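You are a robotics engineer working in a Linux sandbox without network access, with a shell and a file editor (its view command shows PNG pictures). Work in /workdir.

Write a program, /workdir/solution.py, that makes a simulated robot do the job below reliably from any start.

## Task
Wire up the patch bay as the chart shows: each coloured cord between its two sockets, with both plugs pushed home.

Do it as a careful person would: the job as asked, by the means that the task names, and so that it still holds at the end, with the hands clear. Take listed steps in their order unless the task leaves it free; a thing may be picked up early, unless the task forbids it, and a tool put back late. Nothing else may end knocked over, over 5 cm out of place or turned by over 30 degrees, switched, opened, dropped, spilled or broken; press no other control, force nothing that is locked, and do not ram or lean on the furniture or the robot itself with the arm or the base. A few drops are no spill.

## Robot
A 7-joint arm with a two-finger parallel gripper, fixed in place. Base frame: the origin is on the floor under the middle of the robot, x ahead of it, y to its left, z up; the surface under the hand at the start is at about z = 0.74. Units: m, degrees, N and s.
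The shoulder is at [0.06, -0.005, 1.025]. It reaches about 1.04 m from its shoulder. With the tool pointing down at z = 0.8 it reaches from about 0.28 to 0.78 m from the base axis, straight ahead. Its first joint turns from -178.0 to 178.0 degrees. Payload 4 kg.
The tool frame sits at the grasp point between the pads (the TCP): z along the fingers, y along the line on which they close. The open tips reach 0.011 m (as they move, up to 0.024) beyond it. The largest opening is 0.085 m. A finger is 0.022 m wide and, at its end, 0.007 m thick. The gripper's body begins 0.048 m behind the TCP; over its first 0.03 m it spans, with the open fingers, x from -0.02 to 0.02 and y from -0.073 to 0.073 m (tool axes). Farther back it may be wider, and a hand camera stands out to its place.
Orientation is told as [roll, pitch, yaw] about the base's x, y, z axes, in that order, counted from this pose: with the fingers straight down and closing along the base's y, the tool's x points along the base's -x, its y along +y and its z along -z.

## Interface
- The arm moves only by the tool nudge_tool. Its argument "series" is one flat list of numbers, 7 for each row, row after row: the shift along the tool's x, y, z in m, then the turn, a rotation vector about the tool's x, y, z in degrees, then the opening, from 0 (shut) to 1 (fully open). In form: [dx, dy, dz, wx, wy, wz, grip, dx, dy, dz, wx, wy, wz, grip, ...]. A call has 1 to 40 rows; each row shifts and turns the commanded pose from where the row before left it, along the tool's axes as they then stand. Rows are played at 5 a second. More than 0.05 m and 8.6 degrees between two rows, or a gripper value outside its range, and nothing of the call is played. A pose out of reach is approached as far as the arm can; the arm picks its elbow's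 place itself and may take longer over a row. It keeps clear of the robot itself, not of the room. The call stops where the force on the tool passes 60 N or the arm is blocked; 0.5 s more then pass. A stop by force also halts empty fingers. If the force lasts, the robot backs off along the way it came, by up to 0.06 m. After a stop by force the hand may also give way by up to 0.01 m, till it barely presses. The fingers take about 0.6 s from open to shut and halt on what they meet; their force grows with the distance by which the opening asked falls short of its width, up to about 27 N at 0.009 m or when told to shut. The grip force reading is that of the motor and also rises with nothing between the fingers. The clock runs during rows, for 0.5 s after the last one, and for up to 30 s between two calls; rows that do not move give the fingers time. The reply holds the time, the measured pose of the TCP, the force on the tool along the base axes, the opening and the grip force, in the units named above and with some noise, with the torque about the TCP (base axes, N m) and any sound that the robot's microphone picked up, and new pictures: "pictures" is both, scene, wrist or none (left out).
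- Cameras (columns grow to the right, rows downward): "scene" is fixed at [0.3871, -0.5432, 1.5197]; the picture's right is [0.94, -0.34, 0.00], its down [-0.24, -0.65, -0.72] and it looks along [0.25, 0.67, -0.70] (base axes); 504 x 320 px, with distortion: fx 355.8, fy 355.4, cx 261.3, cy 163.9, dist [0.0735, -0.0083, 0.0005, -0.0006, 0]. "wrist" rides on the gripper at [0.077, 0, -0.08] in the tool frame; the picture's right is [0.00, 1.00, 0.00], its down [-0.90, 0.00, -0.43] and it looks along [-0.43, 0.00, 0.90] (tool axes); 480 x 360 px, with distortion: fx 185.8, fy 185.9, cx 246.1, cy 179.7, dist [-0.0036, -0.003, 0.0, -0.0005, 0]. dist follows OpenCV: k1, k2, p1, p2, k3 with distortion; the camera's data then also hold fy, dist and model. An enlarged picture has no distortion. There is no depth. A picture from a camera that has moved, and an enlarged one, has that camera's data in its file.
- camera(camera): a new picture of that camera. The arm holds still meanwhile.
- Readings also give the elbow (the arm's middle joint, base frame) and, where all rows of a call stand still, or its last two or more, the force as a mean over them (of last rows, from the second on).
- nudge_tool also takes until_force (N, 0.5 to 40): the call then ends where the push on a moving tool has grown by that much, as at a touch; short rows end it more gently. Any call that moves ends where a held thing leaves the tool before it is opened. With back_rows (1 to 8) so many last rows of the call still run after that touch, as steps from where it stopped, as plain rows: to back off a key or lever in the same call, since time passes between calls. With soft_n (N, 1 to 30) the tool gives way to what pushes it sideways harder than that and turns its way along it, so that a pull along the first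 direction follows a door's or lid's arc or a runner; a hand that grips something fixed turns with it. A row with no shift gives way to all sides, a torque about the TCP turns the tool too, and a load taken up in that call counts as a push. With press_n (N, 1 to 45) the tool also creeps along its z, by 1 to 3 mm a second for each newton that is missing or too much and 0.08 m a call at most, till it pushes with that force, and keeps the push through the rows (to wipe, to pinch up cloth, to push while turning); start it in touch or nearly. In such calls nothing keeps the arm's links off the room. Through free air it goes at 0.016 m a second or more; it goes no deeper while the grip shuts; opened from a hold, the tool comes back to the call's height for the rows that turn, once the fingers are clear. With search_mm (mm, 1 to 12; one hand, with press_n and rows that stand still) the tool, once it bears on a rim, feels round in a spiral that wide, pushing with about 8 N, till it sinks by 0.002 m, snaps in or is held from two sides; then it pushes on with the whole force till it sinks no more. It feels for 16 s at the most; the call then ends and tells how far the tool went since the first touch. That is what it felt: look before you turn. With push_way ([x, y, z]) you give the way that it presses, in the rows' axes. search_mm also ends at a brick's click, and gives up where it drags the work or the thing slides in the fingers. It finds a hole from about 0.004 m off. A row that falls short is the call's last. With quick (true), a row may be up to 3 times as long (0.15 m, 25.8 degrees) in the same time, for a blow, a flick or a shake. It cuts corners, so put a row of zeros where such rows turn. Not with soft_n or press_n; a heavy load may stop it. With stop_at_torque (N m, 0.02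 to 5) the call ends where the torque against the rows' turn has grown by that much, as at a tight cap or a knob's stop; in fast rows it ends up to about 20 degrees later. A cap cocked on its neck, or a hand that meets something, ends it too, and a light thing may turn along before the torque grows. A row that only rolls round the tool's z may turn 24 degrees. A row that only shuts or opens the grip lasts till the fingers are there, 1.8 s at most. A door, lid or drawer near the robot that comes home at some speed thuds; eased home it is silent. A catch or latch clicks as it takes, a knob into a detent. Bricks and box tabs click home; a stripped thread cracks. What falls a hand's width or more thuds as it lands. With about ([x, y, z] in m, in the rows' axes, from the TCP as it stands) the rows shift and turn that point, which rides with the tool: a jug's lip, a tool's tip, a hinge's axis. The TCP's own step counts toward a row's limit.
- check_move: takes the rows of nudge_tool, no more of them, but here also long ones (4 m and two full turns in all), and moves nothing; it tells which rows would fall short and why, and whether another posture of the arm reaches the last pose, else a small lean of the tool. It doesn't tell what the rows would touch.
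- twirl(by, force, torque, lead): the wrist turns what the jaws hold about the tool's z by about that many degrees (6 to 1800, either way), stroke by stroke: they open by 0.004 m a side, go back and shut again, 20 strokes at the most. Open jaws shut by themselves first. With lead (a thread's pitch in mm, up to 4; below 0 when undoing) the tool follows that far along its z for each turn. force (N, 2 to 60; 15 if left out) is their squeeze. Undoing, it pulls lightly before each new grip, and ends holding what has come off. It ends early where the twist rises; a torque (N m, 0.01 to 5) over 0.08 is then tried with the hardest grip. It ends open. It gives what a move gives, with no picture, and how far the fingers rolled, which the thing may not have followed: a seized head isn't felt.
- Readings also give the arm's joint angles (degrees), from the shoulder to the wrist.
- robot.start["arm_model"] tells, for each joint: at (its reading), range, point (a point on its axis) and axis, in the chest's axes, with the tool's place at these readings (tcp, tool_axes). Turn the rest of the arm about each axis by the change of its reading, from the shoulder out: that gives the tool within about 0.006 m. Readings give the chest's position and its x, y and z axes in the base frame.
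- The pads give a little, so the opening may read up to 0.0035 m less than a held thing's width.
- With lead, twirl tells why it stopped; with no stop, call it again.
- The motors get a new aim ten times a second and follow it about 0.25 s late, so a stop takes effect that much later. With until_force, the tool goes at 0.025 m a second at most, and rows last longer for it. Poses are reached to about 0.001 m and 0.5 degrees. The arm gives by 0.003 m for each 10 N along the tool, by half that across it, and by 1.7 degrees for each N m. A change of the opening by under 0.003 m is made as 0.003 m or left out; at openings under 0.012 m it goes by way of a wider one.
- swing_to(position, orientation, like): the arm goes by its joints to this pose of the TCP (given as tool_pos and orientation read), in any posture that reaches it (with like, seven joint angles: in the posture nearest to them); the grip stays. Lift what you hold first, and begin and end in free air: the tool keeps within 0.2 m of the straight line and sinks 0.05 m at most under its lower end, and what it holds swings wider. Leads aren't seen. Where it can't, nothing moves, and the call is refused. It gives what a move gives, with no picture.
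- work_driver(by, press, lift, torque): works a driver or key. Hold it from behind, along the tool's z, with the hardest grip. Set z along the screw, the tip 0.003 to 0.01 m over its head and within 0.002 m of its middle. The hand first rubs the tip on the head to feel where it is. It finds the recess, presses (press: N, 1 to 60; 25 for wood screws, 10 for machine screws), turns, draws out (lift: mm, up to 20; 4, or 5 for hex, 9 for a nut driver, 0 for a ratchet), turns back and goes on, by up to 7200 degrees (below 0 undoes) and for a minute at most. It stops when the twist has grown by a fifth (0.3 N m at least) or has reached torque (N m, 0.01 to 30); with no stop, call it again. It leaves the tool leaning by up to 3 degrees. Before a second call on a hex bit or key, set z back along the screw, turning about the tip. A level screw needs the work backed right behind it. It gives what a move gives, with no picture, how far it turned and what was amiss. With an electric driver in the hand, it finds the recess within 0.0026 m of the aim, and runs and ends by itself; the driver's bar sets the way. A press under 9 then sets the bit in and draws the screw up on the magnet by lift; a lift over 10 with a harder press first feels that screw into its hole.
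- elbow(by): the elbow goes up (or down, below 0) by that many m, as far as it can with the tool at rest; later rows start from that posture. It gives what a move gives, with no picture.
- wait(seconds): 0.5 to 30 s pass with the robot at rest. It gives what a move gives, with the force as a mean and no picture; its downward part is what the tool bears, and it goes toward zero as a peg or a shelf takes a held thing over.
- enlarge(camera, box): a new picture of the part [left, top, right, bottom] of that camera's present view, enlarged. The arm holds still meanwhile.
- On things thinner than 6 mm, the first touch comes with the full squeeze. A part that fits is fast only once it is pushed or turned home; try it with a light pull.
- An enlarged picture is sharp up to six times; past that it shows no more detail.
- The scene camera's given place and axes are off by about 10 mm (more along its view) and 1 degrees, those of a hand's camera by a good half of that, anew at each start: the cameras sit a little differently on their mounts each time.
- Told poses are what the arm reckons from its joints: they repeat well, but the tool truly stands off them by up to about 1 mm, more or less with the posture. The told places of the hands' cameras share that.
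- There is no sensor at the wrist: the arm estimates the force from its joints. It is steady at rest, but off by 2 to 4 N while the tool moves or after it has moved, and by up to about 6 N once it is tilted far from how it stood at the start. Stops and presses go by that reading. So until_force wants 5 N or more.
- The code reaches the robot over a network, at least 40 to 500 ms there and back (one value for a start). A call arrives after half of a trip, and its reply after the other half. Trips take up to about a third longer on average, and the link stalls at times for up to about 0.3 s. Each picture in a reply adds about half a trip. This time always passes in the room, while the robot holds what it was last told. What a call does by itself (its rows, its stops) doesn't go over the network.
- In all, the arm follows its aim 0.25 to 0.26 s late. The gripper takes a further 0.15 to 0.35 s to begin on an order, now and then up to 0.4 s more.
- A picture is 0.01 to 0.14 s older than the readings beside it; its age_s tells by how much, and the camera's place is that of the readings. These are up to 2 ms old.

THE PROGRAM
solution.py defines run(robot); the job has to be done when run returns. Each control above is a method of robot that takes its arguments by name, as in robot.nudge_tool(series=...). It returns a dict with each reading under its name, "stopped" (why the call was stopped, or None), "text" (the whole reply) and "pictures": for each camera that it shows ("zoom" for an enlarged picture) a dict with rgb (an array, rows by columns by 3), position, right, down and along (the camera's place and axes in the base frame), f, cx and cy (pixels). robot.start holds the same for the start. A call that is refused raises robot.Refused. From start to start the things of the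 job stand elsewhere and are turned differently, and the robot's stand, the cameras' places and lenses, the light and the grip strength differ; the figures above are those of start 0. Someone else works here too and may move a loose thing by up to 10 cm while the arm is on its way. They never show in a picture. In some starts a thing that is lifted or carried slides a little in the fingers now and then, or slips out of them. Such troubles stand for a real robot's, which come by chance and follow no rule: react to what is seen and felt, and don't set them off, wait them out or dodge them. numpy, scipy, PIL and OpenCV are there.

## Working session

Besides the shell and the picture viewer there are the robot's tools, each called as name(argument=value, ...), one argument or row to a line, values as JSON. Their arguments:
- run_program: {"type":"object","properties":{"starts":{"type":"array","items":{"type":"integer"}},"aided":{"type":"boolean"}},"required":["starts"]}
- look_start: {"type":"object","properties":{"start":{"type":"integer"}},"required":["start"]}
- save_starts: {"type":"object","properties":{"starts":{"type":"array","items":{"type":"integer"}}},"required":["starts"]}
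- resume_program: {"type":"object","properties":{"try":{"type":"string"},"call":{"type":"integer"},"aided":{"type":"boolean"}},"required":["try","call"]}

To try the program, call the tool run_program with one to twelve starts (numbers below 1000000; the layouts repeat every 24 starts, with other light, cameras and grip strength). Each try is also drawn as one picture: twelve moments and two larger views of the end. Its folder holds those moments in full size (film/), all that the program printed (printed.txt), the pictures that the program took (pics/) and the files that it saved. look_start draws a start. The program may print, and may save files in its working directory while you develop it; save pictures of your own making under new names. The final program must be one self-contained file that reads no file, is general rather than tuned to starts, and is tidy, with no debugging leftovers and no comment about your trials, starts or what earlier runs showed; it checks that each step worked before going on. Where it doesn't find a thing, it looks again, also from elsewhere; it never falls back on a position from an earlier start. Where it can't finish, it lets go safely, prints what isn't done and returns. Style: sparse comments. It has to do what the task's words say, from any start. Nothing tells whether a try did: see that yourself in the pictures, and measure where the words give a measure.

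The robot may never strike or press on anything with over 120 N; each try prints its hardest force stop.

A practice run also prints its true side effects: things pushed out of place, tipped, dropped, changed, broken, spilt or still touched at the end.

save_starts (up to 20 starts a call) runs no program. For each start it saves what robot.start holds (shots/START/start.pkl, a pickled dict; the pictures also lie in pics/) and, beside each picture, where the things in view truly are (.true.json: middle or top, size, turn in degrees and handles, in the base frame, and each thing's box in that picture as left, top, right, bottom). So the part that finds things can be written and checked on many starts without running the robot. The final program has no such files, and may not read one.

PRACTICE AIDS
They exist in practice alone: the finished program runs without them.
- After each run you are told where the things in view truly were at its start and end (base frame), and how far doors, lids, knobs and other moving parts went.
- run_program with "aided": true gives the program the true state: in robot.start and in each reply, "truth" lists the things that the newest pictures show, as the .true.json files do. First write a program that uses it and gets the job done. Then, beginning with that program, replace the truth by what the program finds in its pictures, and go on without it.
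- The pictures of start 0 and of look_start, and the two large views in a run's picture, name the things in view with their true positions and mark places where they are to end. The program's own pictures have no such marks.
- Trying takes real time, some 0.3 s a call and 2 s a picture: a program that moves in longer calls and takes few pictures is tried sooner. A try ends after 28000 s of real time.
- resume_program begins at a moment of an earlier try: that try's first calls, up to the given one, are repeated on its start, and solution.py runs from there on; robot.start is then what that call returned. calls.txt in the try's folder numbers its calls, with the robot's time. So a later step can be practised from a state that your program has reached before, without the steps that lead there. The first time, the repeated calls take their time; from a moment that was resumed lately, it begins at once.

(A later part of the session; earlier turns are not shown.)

```bash
cd /workdir; cat src/d_plan.py
```

```text
# ---------------------------------------------------------------- grasps and paths

RELEASE, HOVER = 0.021, 0.042
FIRST_END, SECOND_END = 0.195, 0.13
Part = namedtuple('Part', 'along radius opening price')
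BY_BARREL = Part(0, BARREL, 0.027, 0)
IN_A_CORNER = Part(0, BARREL, 0.02, 0.5), Part(0.033, SHAFT, 0.015, 0.5), Part(-0.04, 0.003, 0.018, 1)
Grasp = namedtuple('Grasp', 'cost p R opening part held')
Plan = namedtuple('Plan', 'cost grasp way path')


def hand_boxes(opening):
    """The hand's half at positive y, as boxes (low corner, high corner) in the tool frame."""
    g = opening / 2
    return np.array([[(-PAD_HALF, g, PAD_START), (PAD_HALF, g + 0.007, PAD_END)],
                     [(-PAD_HALF, g, PAD_START), (PAD_HALF, g + 0.014, 0.010)],
                     [(-0.0135, g, -0.024), (0.0135, g + 0.024, -0.011)],
                     [(-0.0195, g - 0.002, -0.048), (0.0195, g + 0.033, -0.022)],
                     [(-0.0195, -0.066, -0.078), (0.0195, 0.066, -0.046)],
                     [(-0.037, -0.038, -0.15), (0.037, 0.038, -0.068)],
                     [(-0.058, -0.015, -0.12), (-0.037, 0.015, -0.08)],
                     [(0.04, -0.017, -0.12), (0.088, 0.017, -0.082)],
                     [(0.088, -0.017, -0.12), (0.102, 0.017, -0.098)],
                     [(0.0, -0.048, -0.17), (0.075, 0.048, -0.138)],
                     [(-0.045, -0.045, -0.36), (0.045, 0.045, -0.15)]])


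def box_distance(points, low, high):
    out = np.maximum(low - points, points - high)
    return np.linalg.norm(np.maximum(out, 0), axis=-1) + np.minimum(out.max(-1), 0)


def box_corners(boxes):
    picks = np.array(list(np.ndindex(2, 2, 2)))
    corners = boxes[:, picks, [0, 1, 2]].reshape(-1, 3)
    return np.concatenate([corners, corners * [1, -1, 1]])


def ball_gaps(p, R, opening, balls):
    boxes = hand_boxes(opening)
    points = (balls[:, :3] - p) @ R
    points[:, 1] = np.abs(points[:, 1])
    return box_distance(points[:, None], boxes[:, 0], boxes[:, 1]).min(1) - balls[:, 3]


def upright(held, closing):
    """The tool's axes that point a held plug straight down, the fingers closing along a bearing."""
    t, y = unit(held.axis * [1, 0, 1]), heading(closing)
    return np.column_stack([-UP, y, np.cross(-UP, y)]) @ np.array([t, EY, np.cross(t, EY)])


def holding(held, centre, R):
    return centre - R @ held.centre, R


def pad_offset(tilt, depth):
    """Where the TCP stands, along and above a plug's axis, for pads that reach `depth` past it."""
    s, c = np.sin(np.radians(tilt)), np.cos(np.radians(tilt))
    above = PAD_END * c + PAD_HALF * abs(s) - depth
    along = np.linspace(-0.05, 0.05, 201)
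    x, z = along * c - above * s, along * s + above * c
    covered = along[(np.abs(x) <= PAD_HALF) & (z >= PAD_START) & (z <= PAD_END)]
    return -covered.mean() - 0.0015, above


class Planner:
    """Knows what stands around the bay, and finds grasps and paths that keep clear of it."""

    def __init__(self, hand, bay):
        self.hand, self.arm, self.bay = hand, hand.arm, bay
        self.seated = {}
        self.chart = None
        self.failed = []

    def lane(self, y, z, back=0.0):
        """A point in front of the bay; z is measured from the table."""
        return self.bay.at(-0.165 - back, y, z - BAY_HEIGHT)

    def plug_in(self, place):
        return Plug(self.bay.socket(place) + TO_COLLAR * UP, -UP)

    def obstacles(self, others=(), without=None):
        x, y = BAY_HALF
        rim = [(side * x, v) for side in (1, -1) for v in np.linspace(-y, y, 33)]
        rim += [(u, side * y) for side in (1, -1) for u in np.linspace(-x, x, 13)]
        plugs = [self.plug_in(place) for place in self.seated if place != without] + list(others)
        return np.concatenate([[[*self.bay.at(u, v), 0.0] for u, v in rim]] + [plug.balls() for plug in plugs])

    def arches(self):
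        """Rough places of the cords that rise from seated plugs."""
        tops = [(colour, self.bay.socket(place)) for place, colour in self.seated.items()]
        balls = [[*(top + 0.08 * UP), 0.025] for _, top in tops]
        balls += [[*((a + b) / 2 + 0.11 * UP), 0.05] for k, (one, a) in enumerate(tops) for other, b in tops[:k]
                  if one == other]
        return np.array(balls).reshape(-1, 4)

    def clearance(self, p, R, opening, balls, floor):
        corners = p + box_corners(hand_boxes(opening)) @ R.T
        gaps = [corners[:, 2].min() - floor + 0.003, ball_gaps(p, R, opening, balls).min(),
                box_distance(self.bay.local(corners), np.r_[-BAY_HALF, -0.1], np.r_[BAY_HALF, 0.0]).min()]
        if self.chart:
            middle, axes = self.chart
            gaps.append(box_distance((corners - middle) @ axes, [-0.2, -0.22, -0.1], [0.2, 0.12, 0.003]).min())
        return min(gaps)

    def free_air(self, p):
        return self.lane(np.clip(self.bay.local(p)[1], -0.2, 0.1), 0.33)

    def ways(self, path, enough=1.2):
        found = list(self.arm.ways_from(self.hand.q, path))
        if not any(way.cost < enough for way in found):
            found += self.arm.fresh_ways(path, self.free_air(path[0][0]))
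        return sorted(found, key=lambda way: way.cost)

    def reachable(self, path):
        return self.arm.postures([p for p, _ in path], [R for _, R in path])[1].max(1).min() > 3

    def floor_under(self, plug):
        floors = self.bay.floors(plug.centre)
        return floors[1] if underside(plug.centre, plug.axis) > floors[1] - 0.0045 else floors[0]

    def grasps(self, plug, others, tilts, part=BY_BARREL):
        """Clear grasps of a loose plug; a tilt leans the hand back over the plug's cord."""
        floor, balls = self.floor_under(plug), self.obstacles(others)
        gap = 0.0006 if floor == self.bay.table else 0.0013
        centre, slope = plug.at(part.along), abs(plug.axis[2])
        rolls = (0, 20, -20, 40, -40) if slope > 0.25 or part != BY_BARREL else (0, 12, -12)
        rolls = rolls if slope < 0.75 else range(-150, 181, 30)
        for skew, roll, (tilt, price) in product((0, 10, -10, 20, -20, 30, -30), rolls, tilts.items()):
            axis = turn(UP, skew) @ plug.axis
            above = np.cross(turn(axis, roll) @ unit(np.cross(axis, UP) + 1e-6 * EX), axis)
            s, c = np.sin(np.radians(tilt)), np.cos(np.radians(tilt))
            x, z = axis * c + above * s, axis * s - above * c
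            opening = part.opening + 0.0002 * abs(skew)
            R = np.column_stack([x, np.cross(z, x), z])
            pads = box_corners(hand_boxes(opening)[:1]) @ R[2]
            for depth in np.arange(0.011, 0.55 * part.radius, -0.0005):
                p = centre + np.array(pad_offset(tilt, depth)) @ [axis, above]
                if p[2] + pads.min() >= floor + gap:
                    break
            else:
                continue
            cost = part.price + price + 0.025 * (abs(skew) + abs(roll) * (1 - slope)) + 300 * max(0, 0.0065 - depth)
            for flip in (R, R * [-1, -1, 1]):
                room = min(self.clearance(p + rise * UP, flip, width, balls, floor)
                           for rise, width in ((0, 2 * part.radius), (0, opening), (0.02, opening), (0.04, opening)))
                if room > 0.001 and self.reachable([(p, flip)]):
                    again = sum(norm(p - old.p) < 0.02 and norm(log_rot(old.R.T @ flip)) < 0.25 for old in self.failed)
                    blind = self.hidden(plug, p + 0.035 * UP + flip @ CAMERA_AT)
                    yield Grasp(cost + 0.6 * ramp(room, 0.003, 0.001) + again + 0.5 * blind, p, flip, opening, part,
                                Plug(centre - part.along * axis, axis).in_tool(p, flip))

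    def hidden(self, plug, eye):
        return any(self.bay.hides(plug.at(along) - BARREL * UP, eye) for along in (-BARREL_END, BARREL_END))

    def approach(self, grasp):
        p, R = grasp.p, grasp.R
        return [self.arm.comfortable(np.array([*p[:2], HIGH]), R), (p + 0.07 * UP, R), (p + 0.035 * UP, R)]

    def choose(self, grasps, sequels):
        """The cheapest grasp after which the arm can also follow one of its sequels."""
        best, tried = None, 0
        for grasp in sorted(grasps, key=lambda grasp: grasp.cost):
            if tried > 40 or best and (grasp.cost > best.cost - 0.3 or tried > 10):
                break
            lifted = grasp.p + 0.04 * UP, grasp.R
            paths = sequels(grasp.held, *lifted)
            tried += bool(paths)
            for way in self.ways(self.approach(grasp), -1) if paths else []:
                q, room = self.arm.follow(way.end, [(grasp.p, grasp.R), lifted])
                spent = grasp.cost + way.cost + strain(room)
                cost, path = self.onward(q, paths, best.cost - spent if best else 20) if room > 3 else (0, None)
                if path:
                    best = Plan(spent + cost, grasp, way, path)
        return best

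    def onward(self, q, paths, limit=20):
        best = None
        for cost, path in paths:
            if cost >= limit:
                break
            room = self.arm.follow(q, path)[1]
            if room > 2 and cost + strain(room) < limit:
                limit, best = cost + strain(room), path
        return limit, best

    def shortlist(self, paths):
        return list(islice((item for item in sorted(paths, key=lambda item: item[0]) if self.reachable(item[1])), 10))

    def to_socket(self, place, twin, side, held, p, R):
        """Paths that turn a held plug upright and end with it home in a socket."""
        if held.axis[0] < 0:
            return []
        home, now = self.plug_in(place).centre, held.in_room(p, R)
        balls, arches = self.obstacles(without=place), self.arches()
        pitched = turn(np.cross(now.axis, -UP), angle(now.axis, -UP)) @ R
        start, column = self.bay.local(now.centre), self.bay.local(home)[1]
        in_front = place[0] == 0 and start[0] <= -0.07
        over = home + (0.08 if in_front else 0.17 if len(self.seated) > 1 else 0.11) * UP
        gate = self.bay.at(min(start[0], -0.1), (start[1] + 2 * column) / 3, over[2] - self.bay.centre[2])
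        if start[0] > -0.07:
            gate = np.array([*now.centre[:2], over[2]])
        points = [now.centre + (gate - now.centre) * [share, share, np.sqrt(share)] for share in np.arange(1, 7) / 6]
        points = [self.tethered(point, twin) for point in points + [over]]
        anchor = self.bay.socket(twin) if twin else self.lane(column + side * SECOND_END, 0)
        paths = []
        for closing in range(0, 360, 15):
            end = upright(held, closing + self.bay.yaw)
            room = self.room_over(*holding(held, home, end), balls)
            if room < 0.001:
                continue
            # The cord leaves the hand opposite its lean: best towards its other end, and away from the lane.
            out = unit(flat(end[:, 2]))
            cost = 2 * ramp(angle(out, flat(anchor - home)), 60, 140) + 0.3 * (1 - out @ self.bay.axes[:, 0])
            cost += 4 * np.maximum(-ball_gaps(*holding(held, home, end), RELEASE, arches), 0).sum()
            cost += ramp(room, 0.005, 0.001)
            short = wrap(bearing(end[:, 1]) - bearing(pitched[:, 1]))
            for yaw in (short, short - np.copysign(360, short)):
                if abs(yaw) < 230:
                    path = [holding(held, point, blend(R, end, yaw, min(1, (k + 1) / 6))) for k, point in enumerate(points)]
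                    paths.append((cost + abs(yaw) / 200, path + [holding(held, home + rise * UP, end) for rise in (HOVER, 0)]))
        return self.shortlist(paths)

    def room_over(self, p, R, balls):
        return min(self.clearance(p + rise * UP, R, RELEASE, balls, self.bay.table) for rise in (0, 0.015, 0.03))

    def shoulders(self, place, closings):
        """Clear poses whose fingertips rest on the shoulder of a plug that is home, the most upright first."""
        balls = self.obstacles(without=place)
        for tilt, closing in product(np.radians([90, 80, 70, 60]), closings):
            axis = np.array([np.cos(tilt), 0, np.sin(tilt)])
            held = Plug(PAD_END * UP + (BARREL_END + 0.005 / np.tan(tilt)) * axis, axis)
            pose = holding(held, self.plug_in(place).centre, upright(held, closing))
            if self.room_over(*pose, balls) > 0 and self.reachable([pose]):
                yield pose

    def tethered(self, point, twin):
        """The point, lowered as far as a cord from a seated twin asks for."""
        if twin is None:
            return point
        top = self.plug_in(twin).centre
        return np.array([*point[:2], min(point[2], top[2] + np.sqrt(max(0.245 ** 2 - norm(flat(point - top)) ** 2, 0.06 ** 2)))])

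    def laid(self, held, p, R, way):
        """The tool's axes that lay a held plug level along a bearing, the two ways round, and its height."""
        t, y = held.in_room(p, R).axis, R[:, 1]
        side = unit(flat(y))
        level = np.cross(side, UP) * np.sign(np.cross(side, UP) @ t)
        t_held = unit(held.axis * [1, 0, 1])
        flat_R = np.column_stack([level, side, np.cross(level, side)]) @ np.array([t_held, EY, np.cross(t_held, EY)])
        short = wrap(way - bearing(level))
        lowest = (box_corners(hand_boxes(2 * BARREL)) - held.centre) @ flat_R[2]
        return turn(UP, short) @ flat_R, (short, short - np.copysign(360, short)), max(BARREL, -lowest.min()) + 0.002

    def to_lane(self, place, side, held, p, R):
        """Paths that lift a whole cord and lay it out in front of a socket, its second end to one side."""
        column, now = self.bay.local(self.bay.socket(place))[1], held.in_room(p, R)
        start = self.bay.local(now.centre)
        edge = self.bay.at(min(start[0], -0.15), start[1], 0.29)
        paths = []
        for trail, out, backs, price in ((side, FIRST_END, (0.035, 0), 0), (-side, SECOND_END, (0.01, 0.02), 0.3)):
            y = column - trail * out
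            end, yaws, height = self.laid(held, p, R, self.bay.yaw - 90 * trail)
            top = self.lane(y + trail * 0.33, 0.42, backs[0])
            for yaw in filter(lambda yaw: abs(yaw) < 275, yaws):
                path = [holding(held, now.centre + 0.17 * UP + 0.2 * flat(edge - now.centre), R)]
                path += [holding(held, edge + (top - edge) * k / 5, blend(R, end, yaw, k / 5)) for k in range(6)]
                path = [holding(held, now.centre + 0.05 * UP, R)] + [self.arm.comfortable(*pose) for pose in path]
                path += [holding(held, self.lane(y + trail * rest, z, np.interp(z, (0.05, 0.25), backs[::-1])), end) for rest, z in
                         ((0.27, 0.35), (0.16, 0.25), (0.07, 0.13), (0.02, 0.05), (0, height + 0.01), (0, height))]
                paths.append((price + abs(yaw) / 250, path))
        return self.shortlist(paths)

    def beside(self, twin, wanted, held, p, R):
        """Paths that lay the free plug of a half-wired cord where it is easy to take."""
        y, now = self.bay.local(self.bay.socket(twin))[1], held.in_room(p, R)
        start = self.bay.local(now.centre)
        balls, paths = self.obstacles(), []
        for side, way in ((-1, -90), (-1, -75), (1, 90), (1, 75)):
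            end, yaws, height = self.laid(held, p, R, way + self.bay.yaw)
            goal = self.lane(y + side * (0.15 - 0.05 * twin[0]), height, 0.01)
            rise = 0.05 if start[0] < -0.09 else 0.17
            first = self.tethered(np.array([*now.centre[:2], max(now.centre[2], self.bay.table + rise)]), twin)
            last = goal - 0.02 * heading(way) + 0.04 * UP
            for yaw in yaws:
                path = [holding(held, first + (last - first) * [k / 5, k / 5, (k / 5) ** 3], blend(R, end, yaw, k / 5))
                        for k in range(6)] + [holding(held, goal + 0.01 * UP, end), holding(held, goal, end)]
                if abs(yaw) < 230 and all(self.clearance(*pose, 0.015, balls, self.bay.table) > 0 for pose in path[1:]):
                    paths.append((abs(yaw) / 200 + 2 * norm(goal - first) + (90 - abs(way)) / 40 + (side != wanted), path))
        return self.shortlist(paths)

    def sideways(self, p, R, way):
        """A pose to one side, fingers first, that draws the hand out of a loop of cord."""
        balls = self.obstacles()
        for reach, tilt in product((0.16, 0.12, 0.08), (30, 15, 0)):
            goal = p + reach * way, turn(np.cross(way, UP), tilt) @ R
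            if self.clearance(*goal, RELEASE, balls, self.bay.table) > 0 and self.arm.follow(self.hand.q, [(p, R), goal])[1] > 0:
                return goal
        return p + 0.04 * way, R

    def stations(self, target, facing):
        """Pairs of poses from which the hand camera sees a target, the plainest first."""
        outward = unit(flat(target - self.arm.shoulder))
        options = []
        for lean, swerve, back in product((0, 18, 34), range(-135, 181, 45), (0.03, 0.09)):
            R = turn(np.cross(outward, UP), lean) @ turn(UP, facing + swerve - 180) @ DOWN
            p = eye_pose(target, 0.36, R, 16)
            p = p + R[:, 2] * min(0, (HIGH - p[2]) / R[2, 2])
            base = unit(flat(R[:, 1]))
            p = p - back * base * (base @ outward)
            poses = sorted([(p + side * 0.1 * base, R) for side in (1, -1)], key=lambda pose: norm(pose[0] - self.hand.p))
            options.append((lean / 25 + abs(swerve) / 150 + 4 * back, poses))
        return self.shortlist(options)
```

```bash
cd /workdir; cat src/c_sight.py src/c2_held.py
```

```text
# ---------------------------------------------------------------- plugs and chart in pictures

# Hue, saturation and spread of hue, with the table's grey as neutral.
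COLOURS = {'red': (358, 0.68, 10), 'orange': (22, 0.70, 8), 'yellow': (48, 0.69, 10), 'green': (131, 0.47, 18),
           'blue': (224, 0.63, 15), 'purple': (265, 0.42, 16), 'pink': (335, 0.33, 14), 'white': None}


class Plug:
    """A plug by the middle of its barrel and the direction of its tip."""

    def __init__(self, centre, axis, score=1.0):
        self.centre, self.axis, self.score = np.array(centre, float), unit(axis), score

    def at(self, along):
        return self.centre + along * self.axis

    def in_tool(self, p, R):
        return Plug((self.centre - p) @ R, self.axis @ R, self.score)

    def in_room(self, p, R):
        return Plug(p + R @ self.centre, R @ self.axis, self.score)

    def balls(self):
        outline = ((46, 3.2), (38, 3.2), (30, 3.2), (22, 3.2), (13, 7), (7, 7.3), (0, 7.3), (-7, 7.3), (-13, 5.5),
                   (-21, 4), (-28, 3))
        return np.array([[*self.at(along / 1000), radius / 1000] for along, radius in outline])


def underside(centre, axis):
    rise, reach = axis[..., 2], np.hypot(axis[..., 0], axis[..., 1])
    return centre[..., 2] + np.minimum(-BARREL_END * np.abs(rise) - BARREL * reach, (TO_TIP - SHAFT) * rise - SHAFT)


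def ramp(x, zero, one):
    return np.clip((x - zero) / (one - zero), 0, 1)


def tints(rgb):
    a, b = rgb[..., 0] - (rgb[..., 1] + rgb[..., 2]) / 2, (rgb[..., 1] - rgb[..., 2]) * 0.866
    value = rgb.max(-1) + 1e-3
    return np.degrees(np.arctan2(b, a)), np.hypot(a, b) / value, value


def likeness(view, grey, colour, width):
    """How much each pixel looks like the colour, for things about `width` pixels wide."""
    rgb = cv2.GaussianBlur((view.rgb / grey).astype(np.float32), (0, 0), max(0.6, width / 30))
    hue, saturation, value = tints(rgb)
    if COLOURS[colour]:
        own_hue, own_saturation, spread = COLOURS[colour]
        like = ramp(np.abs(wrap(hue - own_hue)), 1.5 * spread, 0.7 * spread) * ramp(value, 0.08, 0.2)
        like *= ramp(saturation / own_saturation, 0.4, 0.8) * ramp(saturation / own_saturation, 2.0, 1.6)
    else:
        shrink = min(1.0, 5 / width)
        small = cv2.resize(np.uint8(np.clip(value * 100, 0, 255)), None, fx=shrink, fy=shrink,
                           interpolation=cv2.INTER_AREA)
        ground = cv2.resize(cv2.medianBlur(small, 23), (view.width, view.height)) / 100 + 1e-3
        like = ramp(value / ground, 1.06, 1.25) * ramp(saturation, 0.24, 0.14) * ramp(value, 0.45, 0.75)
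    return cv2.GaussianBlur(like.astype(np.float32), (0, 0), max(0.5, width / 22))


def blobs(like, least, most):
    """Middles and radii of the thickest patches, thickest first."""
    room = cv2.GaussianBlur(cv2.distanceTransform(np.uint8(like > 0.45), cv2.DIST_L2, 5), (0, 0), least / 2)
    peak = (room >= cv2.dilate(room, np.ones((3, 3), np.uint8))) & (room > least) & (room < most)
    found = []
    for v, u in sorted(zip(*np.nonzero(peak)), key=lambda at: -room[at]):
        if all(np.hypot(u - other[0], v - other[1]) > 1.6 * other[2] for other in found):
            found.append((u, v, room[v, u]))
    return np.array(found, float).reshape(-1, 3)


def arc(along, radius, angles):
    return [(along, radius * np.sin(np.radians(a)), radius * np.cos(np.radians(a))) for a in angles]


# Points (along, across, towards the camera; mm) on a plug's barrel, beside it, on its metal and on its tail.
PATTERN = [[point for along in (-11.5, -6, 0, 6, 12) for point in arc(along, 7.3, (-56, -27, 0, 27, 56))],
           [(along, side * across, 0) for side in (1, -1) for along, across in
            ((-9, 8.6), (0, 8.6), (9, 8.6), (-9, 11), (0, 11), (9, 11), (-16.5, 7), (-21, 7))],
           arc(15.2, 6.7, (-55, -25, 25, 55)) + arc(18, 6.7, (-45, 45)) + [(26, 4.5, 0), (26, -4.5, 0), (42, 0, 3), (54, 0, 0)],
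           [(-16.5, 0, 4.5), (-20, 0, 4), (-24, 0, 3), (-30, 0, 2.3)]]
PATTERN_POINTS = np.concatenate(PATTERN) / 1000
PATTERN_PARTS = np.repeat(np.diag([1 / len(part) for part in PATTERN]), [len(part) for part in PATTERN], 0)


class Sight:
    """One picture, searched for plugs of one colour that lie about as far away as `near`."""

    def __init__(self, view, grey, colour, near):
        self.view = view
        self.width = 2 * BARREL * view.f[0] / max(view.depth(near), 0.05)
        self.like = likeness(view, grey, colour, self.width)

    def spots(self):
        return blobs(self.like, 0.23 * self.width, 0.95 * self.width)[:30, :2]

    def match(self, centres, axes):
        across = unit(np.cross(axes, centres - self.view.origin))
        frames = np.stack([axes, across, np.cross(axes, across)], -2)
        uv = self.view.project(centres[..., None, :] + PATTERN_POINTS @ frames)
        barrel, beside, metal, tail = np.moveaxis(self.view.sample(self.like, uv) @ PATTERN_PARTS, -1, 0)
        seen = self.view.shows(uv[..., :len(PATTERN[0]), :]).mean(-1)
        return seen * barrel * (1 - 0.7 * beside) * (1 - 0.7 * metal) * (0.55 + 0.45 * tail)


def climb(score, spread, rounds=9, samples=160):
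    """The offsets near zero that score best, found by sampling ever more narrowly."""
    random = np.random.default_rng(0)
    best, cover = np.zeros(len(spread)), np.diag(np.square(spread))
    for _ in range(rounds):
        tries = best + random.standard_normal((samples, len(best))) @ np.linalg.cholesky(cover).T
        tries[0] = best
        good = tries[np.argsort(-score(tries))[:samples // 8]]
        best, cover = good.mean(0), 0.3 * cover + np.cov(good.T)
    return best


def fit_plug(sights, guess, bay, free=True):
    """Refine a plug's pose; unless free, its height and slope stay as they are."""
    side = unit(np.cross(UP, guess.axis) + 1e-6 * EX)
    rise = np.cross(guess.axis, side)

    def pose(x):
        x = x * [1, 1, free, 1, free]
        return guess.centre + x[..., :3], unit(guess.axis + x[..., 3:4] * side + x[..., 4:] * rise)

    def match(centres, axes):
        return np.mean([sight.match(centres, axes) for sight in sights], 0)

    def score(x):
        centres, axes = pose(x)
        gaps = underside(centres, axes)[:, None] - bay.floors(centres)
        return match(centres, axes) - 0.04 * ramp(np.abs(gaps).min(1), 0, 0.004) - ramp(-gaps[:, 0], 0.001, 0.03)

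    centre, axis = pose(climb(score, [0.003, 0.003, 0.004, 0.15, 0.2]))
    return Plug(centre, axis, float(match(centre, axis)))


def rested(sights, plug, bay):
    """The plug laid flat on the level that suits it best, unless the pictures show it otherwise."""
    x, y, _ = bay.local(plug.centre)
    floors = bay.floors(plug.centre)
    bias = 0.002 if x > -0.09 and abs(y) > BAY_HALF[1] else -0.001
    floor = floors[np.abs(plug.centre[2] + bias - BARREL - floors).argmin()]
    if abs(plug.axis[2]) > 0.25 or abs(plug.centre[2] - BARREL - floor) > 0.007:
        return plug
    level = fit_plug(sights, Plug([*plug.centre[:2], floor + BARREL], flat(plug.axis)), bay, False)
    return level if level.score > plug.score - 0.02 or underside(plug.centre, plug.axis) < floor - 0.001 else plug


def crossing(a, u, b, v):
    """Where two rays pass each other, and how closely."""
    s, t = np.linalg.lstsq(np.column_stack([u, -v]), b - a, rcond=None)[0]
    return (a + s * u + b + t * v) / 2, norm(a + s * u - b - t * v)


def find_plugs(sights, bay, allowed):
    """Plugs seen in one or two pictures, best first; one picture shows only those on a level."""
    spots = [sight.spots() for sight in sights]
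    seeds = [point for sight, uv in zip(sights, spots) for level in bay.table + np.array([0, MAT_HEIGHT, BAY_HEIGHT])
             for point in sight.view.on_level(uv, level + BARREL)
             if np.abs(bay.floors(point) - level).min() < 1e-4 and not bay.hides(point, sight.view.origin)]
    slopes = (0, -30)
    if len(sights) > 1:
        a, b = sights[0].view, sights[-1].view
        pairs = [crossing(a.origin, u, b.origin, v) for u in a.rays(spots[0]) for v in b.rays(spots[-1])]
        seeds += [point for point, gap in pairs if gap < 0.008 and 0.003 < point[2] - bay.floors(point)[0] < 0.2]
        slopes = (0, 25, -20, -40, -60, -80)
    axes = np.array([heading(way) * np.cos(np.radians(slope)) + UP * np.sin(np.radians(slope))
                     for slope in slopes for way in range(0, 360, 15)])
    axes, slides = np.tile(axes, (3, 1)), np.repeat([0, -0.005, 0.005], len(axes))[:, None]
    guesses = []
    for seed in filter(allowed, seeds):
        centres = seed + slides * axes
        scores = np.mean([sight.match(centres, axes) for sight in sights], 0)
        guesses.append(Plug(centres[scores.argmax()], axes[scores.argmax()], scores.max()))
    found = [fit_plug(sights, guess, bay, len(sights) > 1) for guess in distinct(guesses, 0.004)[:7]
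             if guess.score > 0.25]
    found = [rested(sights, plug, bay) if len(sights) > 1 else plug for plug in found if allowed(plug.centre)]
    for sight in sights:
        found = distinct(found, 0.009, sight.view.origin)
    return found


def distinct(plugs, apart, eye=None):
    """The best of plugs that lie close together, or behind each other as seen from the eye."""
    kept = []
    for plug in sorted(plugs, key=lambda plug: -plug.score):
        gaps = [plug.centre - other.centre for other in kept]
        if eye is not None:
            gaps = [np.cross(gap, unit(plug.centre - eye)) for gap in gaps]
        if all(norm(gap) > apart for gap in gaps):
            kept.append(plug)
    return kept


def chart_dots(view, grey, near):
    """For each colour, the two patches that look most like dots on a dark ground."""
    size = 0.02 * view.f[0] / view.depth(near)
    _, saturation, value = tints(cv2.GaussianBlur((view.rgb / grey).astype(np.float32), (0, 0), 1.0))
    ring = np.array([heading(way)[:2] for way in range(0, 360, 15)])
    dots = {}
    for colour in COLOURS:
        like, found = likeness(view, grey, colour, size), []
        for u, v, radius in blobs(like, 0.2 * size, 0.9 * size)[:40]:
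            around = np.array([u, v]) + (1.5 * radius + 2.5) * ring
            dark = (view.sample(value, around) < 0.8 * value[int(v), int(u)]) & (view.sample(saturation, around) < 0.3)
            if dark.mean() > 0.55:
                found.append((dark.mean() * min(radius, 0.45 * size), u, v))
        dots[colour] = np.array(sorted(found)[-2:]).reshape(-1, 3)[:, 1:]
    return dots


def read_dots(view, dots):
    """The chart's colours and dots, socket by socket; None unless they form two even rows of eight."""
    if any(len(pair) < 2 for pair in dots.values()):
        return None
    names, uv = np.repeat(list(dots), 2), np.concatenate(list(dots.values()))
    rays = view.rays(uv)
    rows = np.argsort(rays[:, 2] / rays[:, 0]).reshape(2, 8)
    order = np.concatenate([row[np.argsort(-rays[row, 1] / rays[row, 0])] for row in rows])
    grid = Bay.GRID[:, :2]
    H = cv2.findHomography(uv[order], grid)[0]
    if H is None or np.abs(cv2.perspectiveTransform(uv[order][None], H)[0] - grid).max() > 0.2 * PITCH:
        return None
    return [str(name) for name in names[order]], rays[order]


def standing(sights, home):
    """How well the best picture shows a plug upright in a socket, and the least it stands proud in a good one."""
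    lifts = np.arange(-0.003, 0.0225, 0.001)
    shifts = np.array([[x, y, 0] for x in (-0.001, 0, 0.001) for y in (-0.001, 0, 0.001)])
    centres = home.centre + lifts[:, None, None] * UP + shifts
    scores = np.array([sight.match(centres, np.broadcast_to(home.axis, centres.shape)).max(1) for sight in sights])
    proud = [lifts[own >= 0.9 * own.max()].mean() for own in scores if own.max() >= 0.55 * scores.max()]
    return float(scores.max()), float(min(proud))


# A plug's edges (mm): bows round it, from the tip and the black ring backwards, and stretches of its sides.
BOWS = [arc(along, radius, np.linspace(-55, 55, 8)) for along, radius in
        ((48.7, 1.3), (41.6, 3.0), (40.1, 3.0), (18.8, 6.6), (13.55, 6.35), (-13.1, 6.35), (-24.1, 3.3))]
SIDES = [np.linspace([a, side * r, 0], [b, side * s, 0], 8) for side in (1, -1) for a, r, b, s in
         ((46.5, 3, 36, 3), (35, 3, 26, 3), (18.5, 6.6, 14.5, 6.6), (12, 6.33, 0, 6.33), (0, 6.33, -12, 6.33),
          (-15, 4.37, -24, 3.3))]
EDGES, ACROSS = np.concatenate([BOWS, SIDES]) / 1000, np.repeat([EX, EY], [len(BOWS), len(SIDES)], 0)[:, None]


def edge_match(view, image, centres, axes, step):
    across = unit(np.cross(axes, centres - view.origin))
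    frames = np.stack([axes, across, np.cross(axes, across)], -2)[:, None]
    sides = [view.project(centres[:, None, None] + (EDGES + side * step * ACROSS) @ frames) for side in (1, -1)]
    a, b = [cv2.remap(image, np.float32(uv.reshape(len(uv), -1, 2)), None, cv2.INTER_LINEAR, borderMode=cv2.BORDER_REPLICATE)
            for uv in sides]
    jumps = (a - b).reshape(len(centres), *EDGES.shape)
    strength = np.median(np.linalg.norm(jumps, axis=-1), -1)
    strength[:, 1:3] = np.maximum(jumps[:, 1:3].mean((-1, -2)) * [1.7, -1.7], 0)
    return strength / (strength + 0.3)


def fit_held(view, guess, closing):
    """Fit a plug between the pads to the edges in a picture; it may have slid or turned in their plane."""
    rise = np.cross(closing, guess.axis)
    basis = np.array([guess.axis, rise, closing])
    light = np.sqrt(view.rgb.astype(np.float32) / 32)
    steps = 0.0006, 0.00025
    images = [cv2.GaussianBlur(light, (0, 0), 0.7 * step * view.f[0] / view.depth(guess.centre)) for step in steps]

    def pose(x):
        return guess.centre + x[:, :3] @ basis, unit(guess.axis + x[:, 3:] @ basis[1:])

    def score(step, image, around, x):
        x = x + around
        doubt = np.log1p(np.square(x / [0.003, 0.0015, 0.001, 0.045, 0.02])).sum(-1)
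        return edge_match(view, image, *pose(x), step).mean(-1) - 0.008 * doubt

    coarse, fine = [partial(score, *level) for level in zip(steps, images)]
    grid = np.array([[a, b, y, t, 0] for a in np.arange(-0.016, 0.0161, 0.001) for b in np.arange(-0.008, 0.0081, 0.002)
                     for y in (-0.0007, 0, 0.0007) for t in np.arange(-0.4, 0.41, 0.08)])
    found = []
    for x in grid[np.argsort(-coarse(0, grid))[:40:5]]:
        x = x + climb(partial(coarse, x), [0.0012, 0.0015, 0.0005, 0.05, 0.012], 6, 120)
        x = x + climb(partial(fine, x), [0.0006, 0.0008, 0.0002, 0.025, 0.006], 7, 120)
        found.append((fine(x, np.zeros((1, 5)))[0], x))
    centres, axes = pose(max(found, key=lambda item: item[0])[1][None])
    edges = edge_match(view, images[1], centres, axes, steps[1])[0]
    return Plug(centres[0], axes[0], float(min(edges.mean(), *edges[1:3])))
```

```bash
cd /workdir; for s in 25 26 27 29 30 31 32 34 35 36 37 39; do echo "=== $s"; grep -E "^==|^touch|^searched|^pushed|SHOULDER|MISSED|HOOKED|TROUBLE|PROUD|GONE|BAY MOVED|REFUSED" runs/014_start$s/log.txt | cut -c1-110 | grep -vE "^==|^touch" | awk '{printf "%s; ", $0} END {print ""}' | cut -c1-1700; done
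```

```text
=== 25
searched [ 0.3 -3.9 -1.5] True snap; pushed [ 0.2 -3.2 -0.9] snap; pushed [ 1.  -0.2 -4.6] snap; pushed [-0.6  2.  -7.5] ; SHOULDER touch [ 0.8 -1.1  3.4] 0.0086 True; SHOULDER pushed [ 0.7 -0.6  2.4] 0.009 ; pushed [ 0.3  1.3 -1.9] snap; pushed [ 0.   1.2 -2. ] snap; pushed [ 1.   1.1 -2.7] snap; searched [ 0.3 -3.6  8.7] True ; pushed [ 0.4 -2.6 -1.2] snap; pushed [ 0.1  0.7 -1.3] snap; pushed [ 0.   1.3 -3.2] ; SHOULDER touch [-0.2 -1.2  5. ] 0.0086 True; SHOULDER pushed [-0.  -1.1  4. ] 0.009 ; pushed [ 0.3  0.5 -1.7] snap; pushed [ 0.1  1.7 -5.2] snap; pushed [ 0.1 -0.5 -1.3] snap; pushed [ 0.4  0.3 -2.3] snap; pushed [ 1.1 -0.2 -0.6] snap; searched [0.3 2.6 9.4] True ; pushed [ 0.4  2.3 -0.9] snap; pushed [ 0.4  0.1 -1.7] snap; PROUD (0, 3); SHOULDER touch [ 0.6 -0.4 24.7] 0.0168 True; SHOULDER pushed [ 5.5 -3.6  5.1] 0.0094 ; PROUD (0, 3); SHOULDER touch [ 0.4 -1.5 10.6] 0.0097 True; SHOULDER pushed [ 2.9 -1.9  4.6] 0.0086 ; PROUD (0, 3); SHOULDER touch [ 0.6 -0.1 15.1] 0.0094 True; SHOULDER pushed [ 1.3 -0.4  4.2] 0.0086 ; 
=== 26
searched [-0.3 -3.5 -0.3] True snap; pushed [-0.4 -3.2  0. ] snap; searched [0.4 0.3 8.5] True ; pushed [ 0.8 -0.9 -1.3] snap; pushed [-0.4  0.8 -5.7] snap; searched [-0.  -1.6 10. ] True ; pushed [-0.1 -0.7 -0.9] snap; searched [-1.1 -1.7 -2.1] True snap; pushed [-1.  -1.1 -1.3] snap; pushed [ 0.   0.6 -1.1] snap; searched [-0.8 -1.3 -1.8] True snap; pushed [-0.8 -0.7 -1. ] snap; searched [ 1.3  0.6 12.1] True ; pushed [-0.   1.6 -1. ] snap; pushed [-0.2  0.5 -6.4] snap; searched [-0.1 -2.2  9.1] True ; pushed [-0.3 -1.5 -0.3] snap; pushed [-0.3  1.2  0.1] snap; pushed [ 0.2  0.7 -1.3] snap; pushed [-0.2  0.6 -1.2] snap; searched [0.2 1.3 9.7] True ; pushed [-0.3  0.6 -0.7] snap; searched [-0.5  3.  -0.4] True snap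; pushed [-0.5  2.6 -0.1] snap; searched [-0.1 -1.7  9.1] True ; pushed [-0.2 -0.6 -1. ] snap; 
=== 27
searched [ 2.3 -0.8  8.1] True ; pushed [ 2.2 -0.2 -1.8] snap; pushed [ 1.3  0.5 -1.6] snap; pushed [ 1.   1.  -7.6] snap; searched [ 1.7 -0.7  2.1] True ; pushed [ 1.6 -0.   0.8] snap; pushed [ 1.5 -1.1 -0.7] snap; pushed [ 1.7  1.4 -0.6] snap; pushed [ 1.4 -0.4 -1.3] snap; searched [ 1.4  1.3 -1. ] True snap; pushed [ 1.4  1.2 -0.7] snap; searched [ 1.   1.2 -0.5] True snap; pushed [ 1.1  0.9 -0.1] snap; HOOKED 0; HOOKED 1; HOOKED 2; pushed [ 1.7 -0.9 -1.4] snap; pushed [ 1.3  0.2 -2.3] snap; pushed [ 1.5 -0.3 -1.8] snap; searched [ 1.1 -1.8  9.3] True ; pushed [ 1.7 -0.3 -1.6] snap; pushed [ 1.4  0.7 -1. ] snap;    REFUSED swing_to it found no way there; nothing moved;    REFUSED swing_to it found no way there; nothing moved; pushed [ 1.4 -0.6 -5.1] snap; searched [ 1.8 -2.3  3.9] True ; pushed [ 1.9 -1.8 -1.1] snap; PROUD (0, 3); SHOULDER touch [ 0.7 -1.2 26.3] 0.0087 True; SHOULDER pushed [ 1.6 -2.   0.6] 0.0118 ; PROUD (1, 4); SHOULDER touch [ 0.2  0.3 -0.6] 0.0091 True; SHOULDER pushed [ 0.8  0.1 -0.7] 0.0091 ; 
=== 29
pushed [ 1.4 -0.2 -1.7] snap; searched [ 1.2  2.6 -2.1] True snap; pushed [ 1.2  1.9 -1.3] snap; pushed [ 1.2  1.8 -0.5] snap; searched [ 0.9 -1.8  8.3] True ; pushed [ 1.8 -0.4 -1.6] snap; pushed [ 1.  -0.  -2.7] snap; pushed [ 0.9 -0.2 -1.4] snap;    REFUSED swing_to it found no way there; nothing moved; pushed [ 0.9 -1.7 -4.6] snap; searched [ 1.6  1.8 -1.2] True snap; pushed [ 1.4  1.8 -1.1] snap; searched [0.8 2.5 9. ] True ; pushed [ 1.6  2.1 -1.4] snap; pushed [ 1.1  0.2 -2.5] snap; searched [ 1.8  2.4 11.5] True ; pushed [ 2.   3.1 -0.3] ; SHOULDER touch [ 0.4 -0.2  3.5] 0.009 True; SHOULDER pushed [ 0.4 -0.1  2.8] 0.009 ; pushed [ 0.9 -0.7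 -1.8] snap; pushed [ 0.7 -0.6 -1.7] snap; pushed [ 0.8  1.3 -0.4] snap; searched [0.5 2.6 1.5] True ; pushed [ 1.   2.  -1.2] snap; pushed [ 0.8 -0.2 -1.9] snap; 
=== 30
pushed [ 0.1 -1.2 -0.2] snap; pushed [ 0.3 -0.6 -1.4] snap; pushed [ 0.6 -0.3 -2. ] snap; pushed [ 0.5 -0.3 -0.3] snap; pushed [ 0.3  1.1 -1. ] snap; pushed [-0.  -0.7 -1.9] snap; searched [-0.1 -2.1 -1.7] True snap; pushed [-0.3 -1.1 -0.6] snap; pushed [-0.3  0.9 -0.6] snap; searched [ 0.1  1.8 -1.2] True snap; pushed [-0.1  1.6 -0.8] snap; searched [-0.3 -1.5 -0.7] True snap; pushed [-0.5 -1.3 -0.2] snap; searched [ 1.4 -0.  -1. ] True snap; pushed [ 0.6  0.3 -1.1] snap; HOOKED 0; HOOKED 1; BAY MOVED; searched [-2.9 -3.2 -1.6] True snap; pushed [-2.4 -2.5 -0.9] snap; searched [-1.2 -2.2  9.3] True ; pushed [-1.2 -0.9 -1.1] snap; searched [-1.  -0.7  9.3] True ; pushed [-1.5 -1.2 -1.1] snap; pushed [-1.4  0.3 -0.6] snap; searched [-1.2 -2.6 -1.1] True snap; pushed [-1.4 -2.4 -0.7] snap; 
=== 31
searched [ 0.  -1.3  9.7] True ; pushed [-0.4 -0.5 -2.8] snap; searched [-0.6  1.5  8.5] True ; pushed [-0.8  1.3 -6.8] ; SHOULDER touch [-0.2 -0.9  9.9] 0.0089 True; SHOULDER pushed [-0.1 -0.3 -0.1] 0.0084 snap; pushed [-0.5  0.7 -1. ] snap; pushed [-0.4  0.7 -2.1] snap; searched [-0.1 -0.9  6.5] True ; pushed [ 0.1  0.5 -2.2] snap; pushed [-0.5  0.9 -1.2] snap; searched [-0.6 -1.8 -1.8] True snap; pushed [-0.9 -1.4 -1.3] snap; pushed [-0.4  0.8 -1. ] snap; searched [-0.4  1.9  1.4] True ; pushed [-0.3  1.3 -4.5] ; SHOULDER touch [-0.1 -0.1  3.3] 0.0084 True; SHOULDER pushed [-0.   0.1  2.2] 0.0089 snap; searched [-0.1 -4.4 -1.7] True snap; pushed [-0.5 -3.7 -0.9] snap; searched [-1.4 -0.8 11.3] True ; pushed [-0.6  0.1 -2.2] snap; searched [-1.1 -1.  -2.3] True snap; pushed [-0.9 -0.7 -1.9] snap; pushed [-0.6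 -0.6 -1.6] snap; searched [ 0.  -0.1 -1.6] True snap; pushed [-0.4 -0.2 -1.2] snap; pushed [-0.3 -0.3 -3.1] snap; TROUBLE the plug has moved; searched [-1.1 -0.5 -2.3] True snap; pushed [-1.2 -0.4 -1.7] snap; PROUD (1, 4); SHOULDER touch [ 0.9  0.4 22.2] 0.0091 True; SHOULDER pushed [ 1.  -1.8  0.3] 0.0089 ; 
=== 32
pushed [-0.2  0.1 -7.8] snap; searched [-1.   0.5  8.3] True ; pushed [-0.5 -0.1 -2.8] snap; searched [-1.2  2.  -0.9] True snap; pushed [-1.2  1.9 -0.5] snap; searched [-0.3 -1.1 -1. ] True snap; pushed [-0.4 -1.  -0.9] snap; searched [ 0.1 -3.7 -0.8] True snap; pushed [-0.1 -3.1 -0.4] snap; pushed [ 1.2 -0.9 -1.6] snap; pushed [ 0.3 -1.6 -0.7] snap; searched [ 1.4 -0.3 12. ] True ; pushed [ 0.1  0.4 -3.5] snap; pushed [ 0.   0.6 -0.3] snap; pushed [ 0.3  0.2 -0.9] snap; searched [ 0.7 -0.2  9.6] True ; pushed [ 0.   0.1 -1.9] snap; searched [-0.  -1.8 -1.1] True snap; pushed [ 0.1 -1.2 -0.5] snap; pushed [ 0.7  0.1 -1.2] snap; TROUBLE the way was blocked; pushed [ 0.1  0.5 -0.6] snap; pushed [-0.5 -0.5 -5.2] ; SHOULDER touch [0.2 1.2 1.2] 0.0084 True; SHOULDER pushed [ 0.9  1.5 -1.1] 0.0097 snap; pushed [ 0.3 -1.4 -0.7] snap; 
=== 34
searched [-0.1 -2.4  8.1] True ; pushed [-0.1 -1.4 -3.6] snap; TROUBLE the fingers met something beside the plug; TROUBLE the fingers met something beside the plug; TROUBLE the fingers met something beside the plug; TROUBLE the fingers met something beside the plug; TROUBLE the fingers met something beside the plug; TROUBLE the fingers met something beside the plug; pushed [-0.2 -0.6 -1.5] snap; searched [-0.2 -1.2 -1.6] True snap; pushed [-0.2 -0.8 -1.2] snap; searched [-0.7  1.2 -1.4] True snap; pushed [-0.8  0.7 -1. ] snap; searched [ 0.2 -4.4  8.1] True ; pushed [-0.2 -2.1 -6.9] ; SHOULDER touch [ 0.1 -1.2  6.3] 0.0092 True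; SHOULDER pushed [ 0.4 -1.2 -1. ] 0.0092 snap; pushed [ 4.5 -0.  -9.1] ; SHOULDER touch [-2.2  0.3  2.9] 0.0084 True; SHOULDER pushed [-2.5  0.6  2.3] 0.0088 ; TROUBLE the fingers met something beside the plug; TROUBLE the fingers met something beside the plug; TROUBLE the fingers met something beside the plug; TROUBLE the fingers met something beside the plug; TROUBLE the fingers met something beside the plug; TROUBLE the fingers met something beside the plug; searched [-0.7 -0.3  9.2] True ; pushed [ 0.9  0.2 -2.2] snap; TROUBLE the fingers closed to 0.0228 m; TROUBLE the fingers met something beside the plug; TROUBLE the fingers met something beside the plug; TROUBLE the fingers closed to 0.0272 m; TROUBLE the fingers closed to 0.0000 m; HOOKED 0; TROUBLE the fingers met something beside the plug; pushed [-0.1  0.6 -9.8] snap; pushed [-0.4  0.1 -3.8] snap; pushed [-0.3  0.3 -7.5] snap; searched [-0.2 -2.3  8.4] True ; pushed [-0.5 -1.6 -4.2] snap; searched [-0.7  0.2 -0.7] True snap; pushed [-0.6  0.2 -0.7] snap; TROUBLE the fingers met somethin
=== 35
pushed [-0.  1. -3.] snap; searched [-0.1  0.4 -3.1] True snap; pushed [ 0.1 -0.8 -2. ] snap; searched [0.2 2.  9.8] True ; pushed [ 0.   1.7 -2.1] snap; searched [ 0.3 -1.1  9.6] True ; pushed [-0.2  0.2 -2.1] snap; pushed [-0.6 -0.8 -1.1] snap; searched [-1.9  0.6 -1.8] True snap; pushed [-1.5  0.6 -1.3] snap; searched [-0.2 -2.1 -1.8] True snap; pushed [-0.3 -1.7 -1.2] snap; searched [ 0.2  1.8 -0.5] True snap; pushed [-0.3  1.5 -0.2] snap; searched [-0.8  2.8 -1.3] True snap; pushed [-0.8  2.4 -0.8] snap; pushed [-0.2 -0.5 -1.9] snap; searched [ 1.3  0.7 10.9] True ; pushed [ 0.1  0.3 -1.8] snap; searched [-0.2 -1.4 -2.6] True snap; pushed [-0.4 -0.5 -1.6] snap; pushed [-0.1  0.4 -1.2] snap; searched [-0.1  2.1 -1.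 ] True snap; pushed [-0.4  1.7 -0.6] snap; searched [-0.4  3.   7.8] True ; pushed [-0.3  2.  -1.9] snap; TROUBLE the plug has moved; searched [-0.2 -2.2  9.6] False ; pushed [-0.6 -7.6 -8.7] snap; GONE (1, 4); TROUBLE no loose white plug was found; TROUBLE no loose white plug was found; TROUBLE the fingers closed to 0.0000 m; TROUBLE no loose white plug was found; TROUBLE no loose white plug was found; TROUBLE no loose white plug was found; TROUBLE no loose white plug was found; TROUBLE no loose white plug was found; TROUBLE no loose white plug was found; TROUBLE no loose white plug was found; TROUBLE no loose white plug was found; TROUBLE no loose white plug was found; 
=== 36
pushed [ 0.9  0.2 -1.3] snap; pushed [ 0.9 -0.8 -1.4] snap; pushed [ 0.6 -0.7 -1.4] snap; pushed [ 1.  -0.2 -0.9] snap; pushed [ 0.6  0.3 -1.6] snap; pushed [ 0.5 -0.6 -0.5] snap; pushed [-0.   0.9 -1.9] snap; searched [0.6 1.4 9.2] True ; pushed [ 0.6  0.8 -0.7] snap; pushed [ 0.2  1.3 -2.4] snap; searched [ 0.2 -4.  -2.2] True snap; pushed [ 0.1 -2.8 -0.8] snap; pushed [ 0.5  0.  -0.6] ; SHOULDER touch [ 0.5 -0.8  3.8] 0.0094 True; SHOULDER pushed [ 0.2 -0.3  3.8] 0.0094 ; searched [ 0.3 -1.9  9.1] True ; pushed [ 0.5 -0.8 -0.8] snap;    REFUSED swing_to it found no way there; nothing moved;    REFUSED swing_to it found no way there; nothing moved; pushed [-0.9  0.7 -1.9] snap; pushed [ 0.3 -1.1 -1.1] snap; searched [-0.4  3.3 10.2] True ; pushed [ 0.   2.6 -0.5] snap; searched [-0.2 -2.6 -1.3] True snap; pushed [-0.3 -2.1 -0.8] snap; PROUD (0, 1); SHOULDER touch [0.4 0.5 4.5] 0.0094 True; SHOULDER pushed [0.3 0.9 3.6] 0.0094 snap; 
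=== 37
pushed [ 0.7 -0.9 -1.1] snap; pushed [ 0.8 -0.3 -1.7] snap; pushed [ 0.8  0.6 -4.7] ; SHOULDER touch [ 0.3 -1.   3. ] 0.0084 True; SHOULDER pushed [ 0.2 -1.1  2.6] 0.0093 snap; pushed [ 0.9 -0.3 -1.5] snap; pushed [ 0.8 -0.7 -0.5] snap; searched [ 1.7  3.2 -0.7] True snap; pushed [ 1.5  2.9 -0.4] snap; searched [ 1.3 -0.7  8.8] True ; pushed [ 1.4 -0.4 -0.1] snap; pushed [1.1 0.7 0. ] snap; pushed [1.  2.1 0.1] snap; pushed [ 0.5  0.1 -1.5] snap; searched [ 2.2 -1.   9.8] True ; pushed [ 1.3 -1.1 -2.3] snap; pushed [ 1.1  0.4 -1.2] snap; pushed [ 1.  -0.3 -1.3] snap; pushed [ 1.1  0.4 -0.5] snap; pushed [ 1.  -0.3 -1.1] snap; pushed [ 1.  -0.8 -0.7] snap; PROUD (0, 4); SHOULDER touch [ 0.9 -0.8  3.7] 0.0084 True; SHOULDER pushed [ 1.4  0.8 -0.5] 0.0093 ; 
=== 39
searched [-0.7 -4.5 -1.4] True snap; pushed [-0.6 -3.8 -0.7] snap; searched [-0.6 -0.8  7.7] True ; pushed [-0.5 -1.3 -2.3] snap; searched [-1.1  0.4  9.5] True ; pushed [-1.8  1.2 -6.8] snap; searched [-0.3 -0.6  9.5] True ; pushed [ -1.1   0.6 -10.2] snap; pushed [ 0.1 -0.3 -1.8] snap; searched [-0.5 -0.9  5.6] True ; pushed [ 1.8 -1.  -6.7] snap; searched [-0.4 -3.1 -1.7] True snap; pushed [-0.3 -2.3 -0.7] snap; searched [ 0.5 -1.1  6.8] True ; pushed [-0.8 -0.7 -1.3] snap; pushed [-0.6  0.  -1.3] snap; pushed [-0.3 -0.6 -1.4] snap; searched [-0.7  0.9 11.5] True ; pushed [-1.   2.6 -9.2] ; SHOULDER touch [ 0.4 -1.4 14.6] 0.0084 True; SHOULDER pushed [-0.7  0.1  5.9] 0.0088 ; searched [-0.7 -1.6 -1.1] True snap; pushed [-0.7 -1.3 -0.8] snap; pushed [ 0.2 -0.6 -1.2] snap; searched [ 0.   0.3 -1.3] True snap; pushed [-0.4  0.  -0.9] snap; searched [-1.  -0.8  8.7] True ; pushed [-1.  -1.7 -1.5] snap; searched [ 0.7 -1.7  9.9] True ; pushed [ 0.2 -1.  -4.1] snap; PROUD (0, 1); SHOULDER touch [-1.4  0.2  7.3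] 0.0092 True; SHOULDER pushed [-0.8  0.5  6.2] 0.0092 ; PROUD (0, 1); SHOULDER touch [-1.4 -0.   6.8] 0.0092 True; SHOULDER pushed [-0.8  0.3  6.5] 0.0092 ; PROUD (0, 1); SHOULDER touch [ 0.  -0.4 14.1] 0.0088 True; SHOULDER pushed [-0.8 -0.1  5. ] 0.0092 ; 
```

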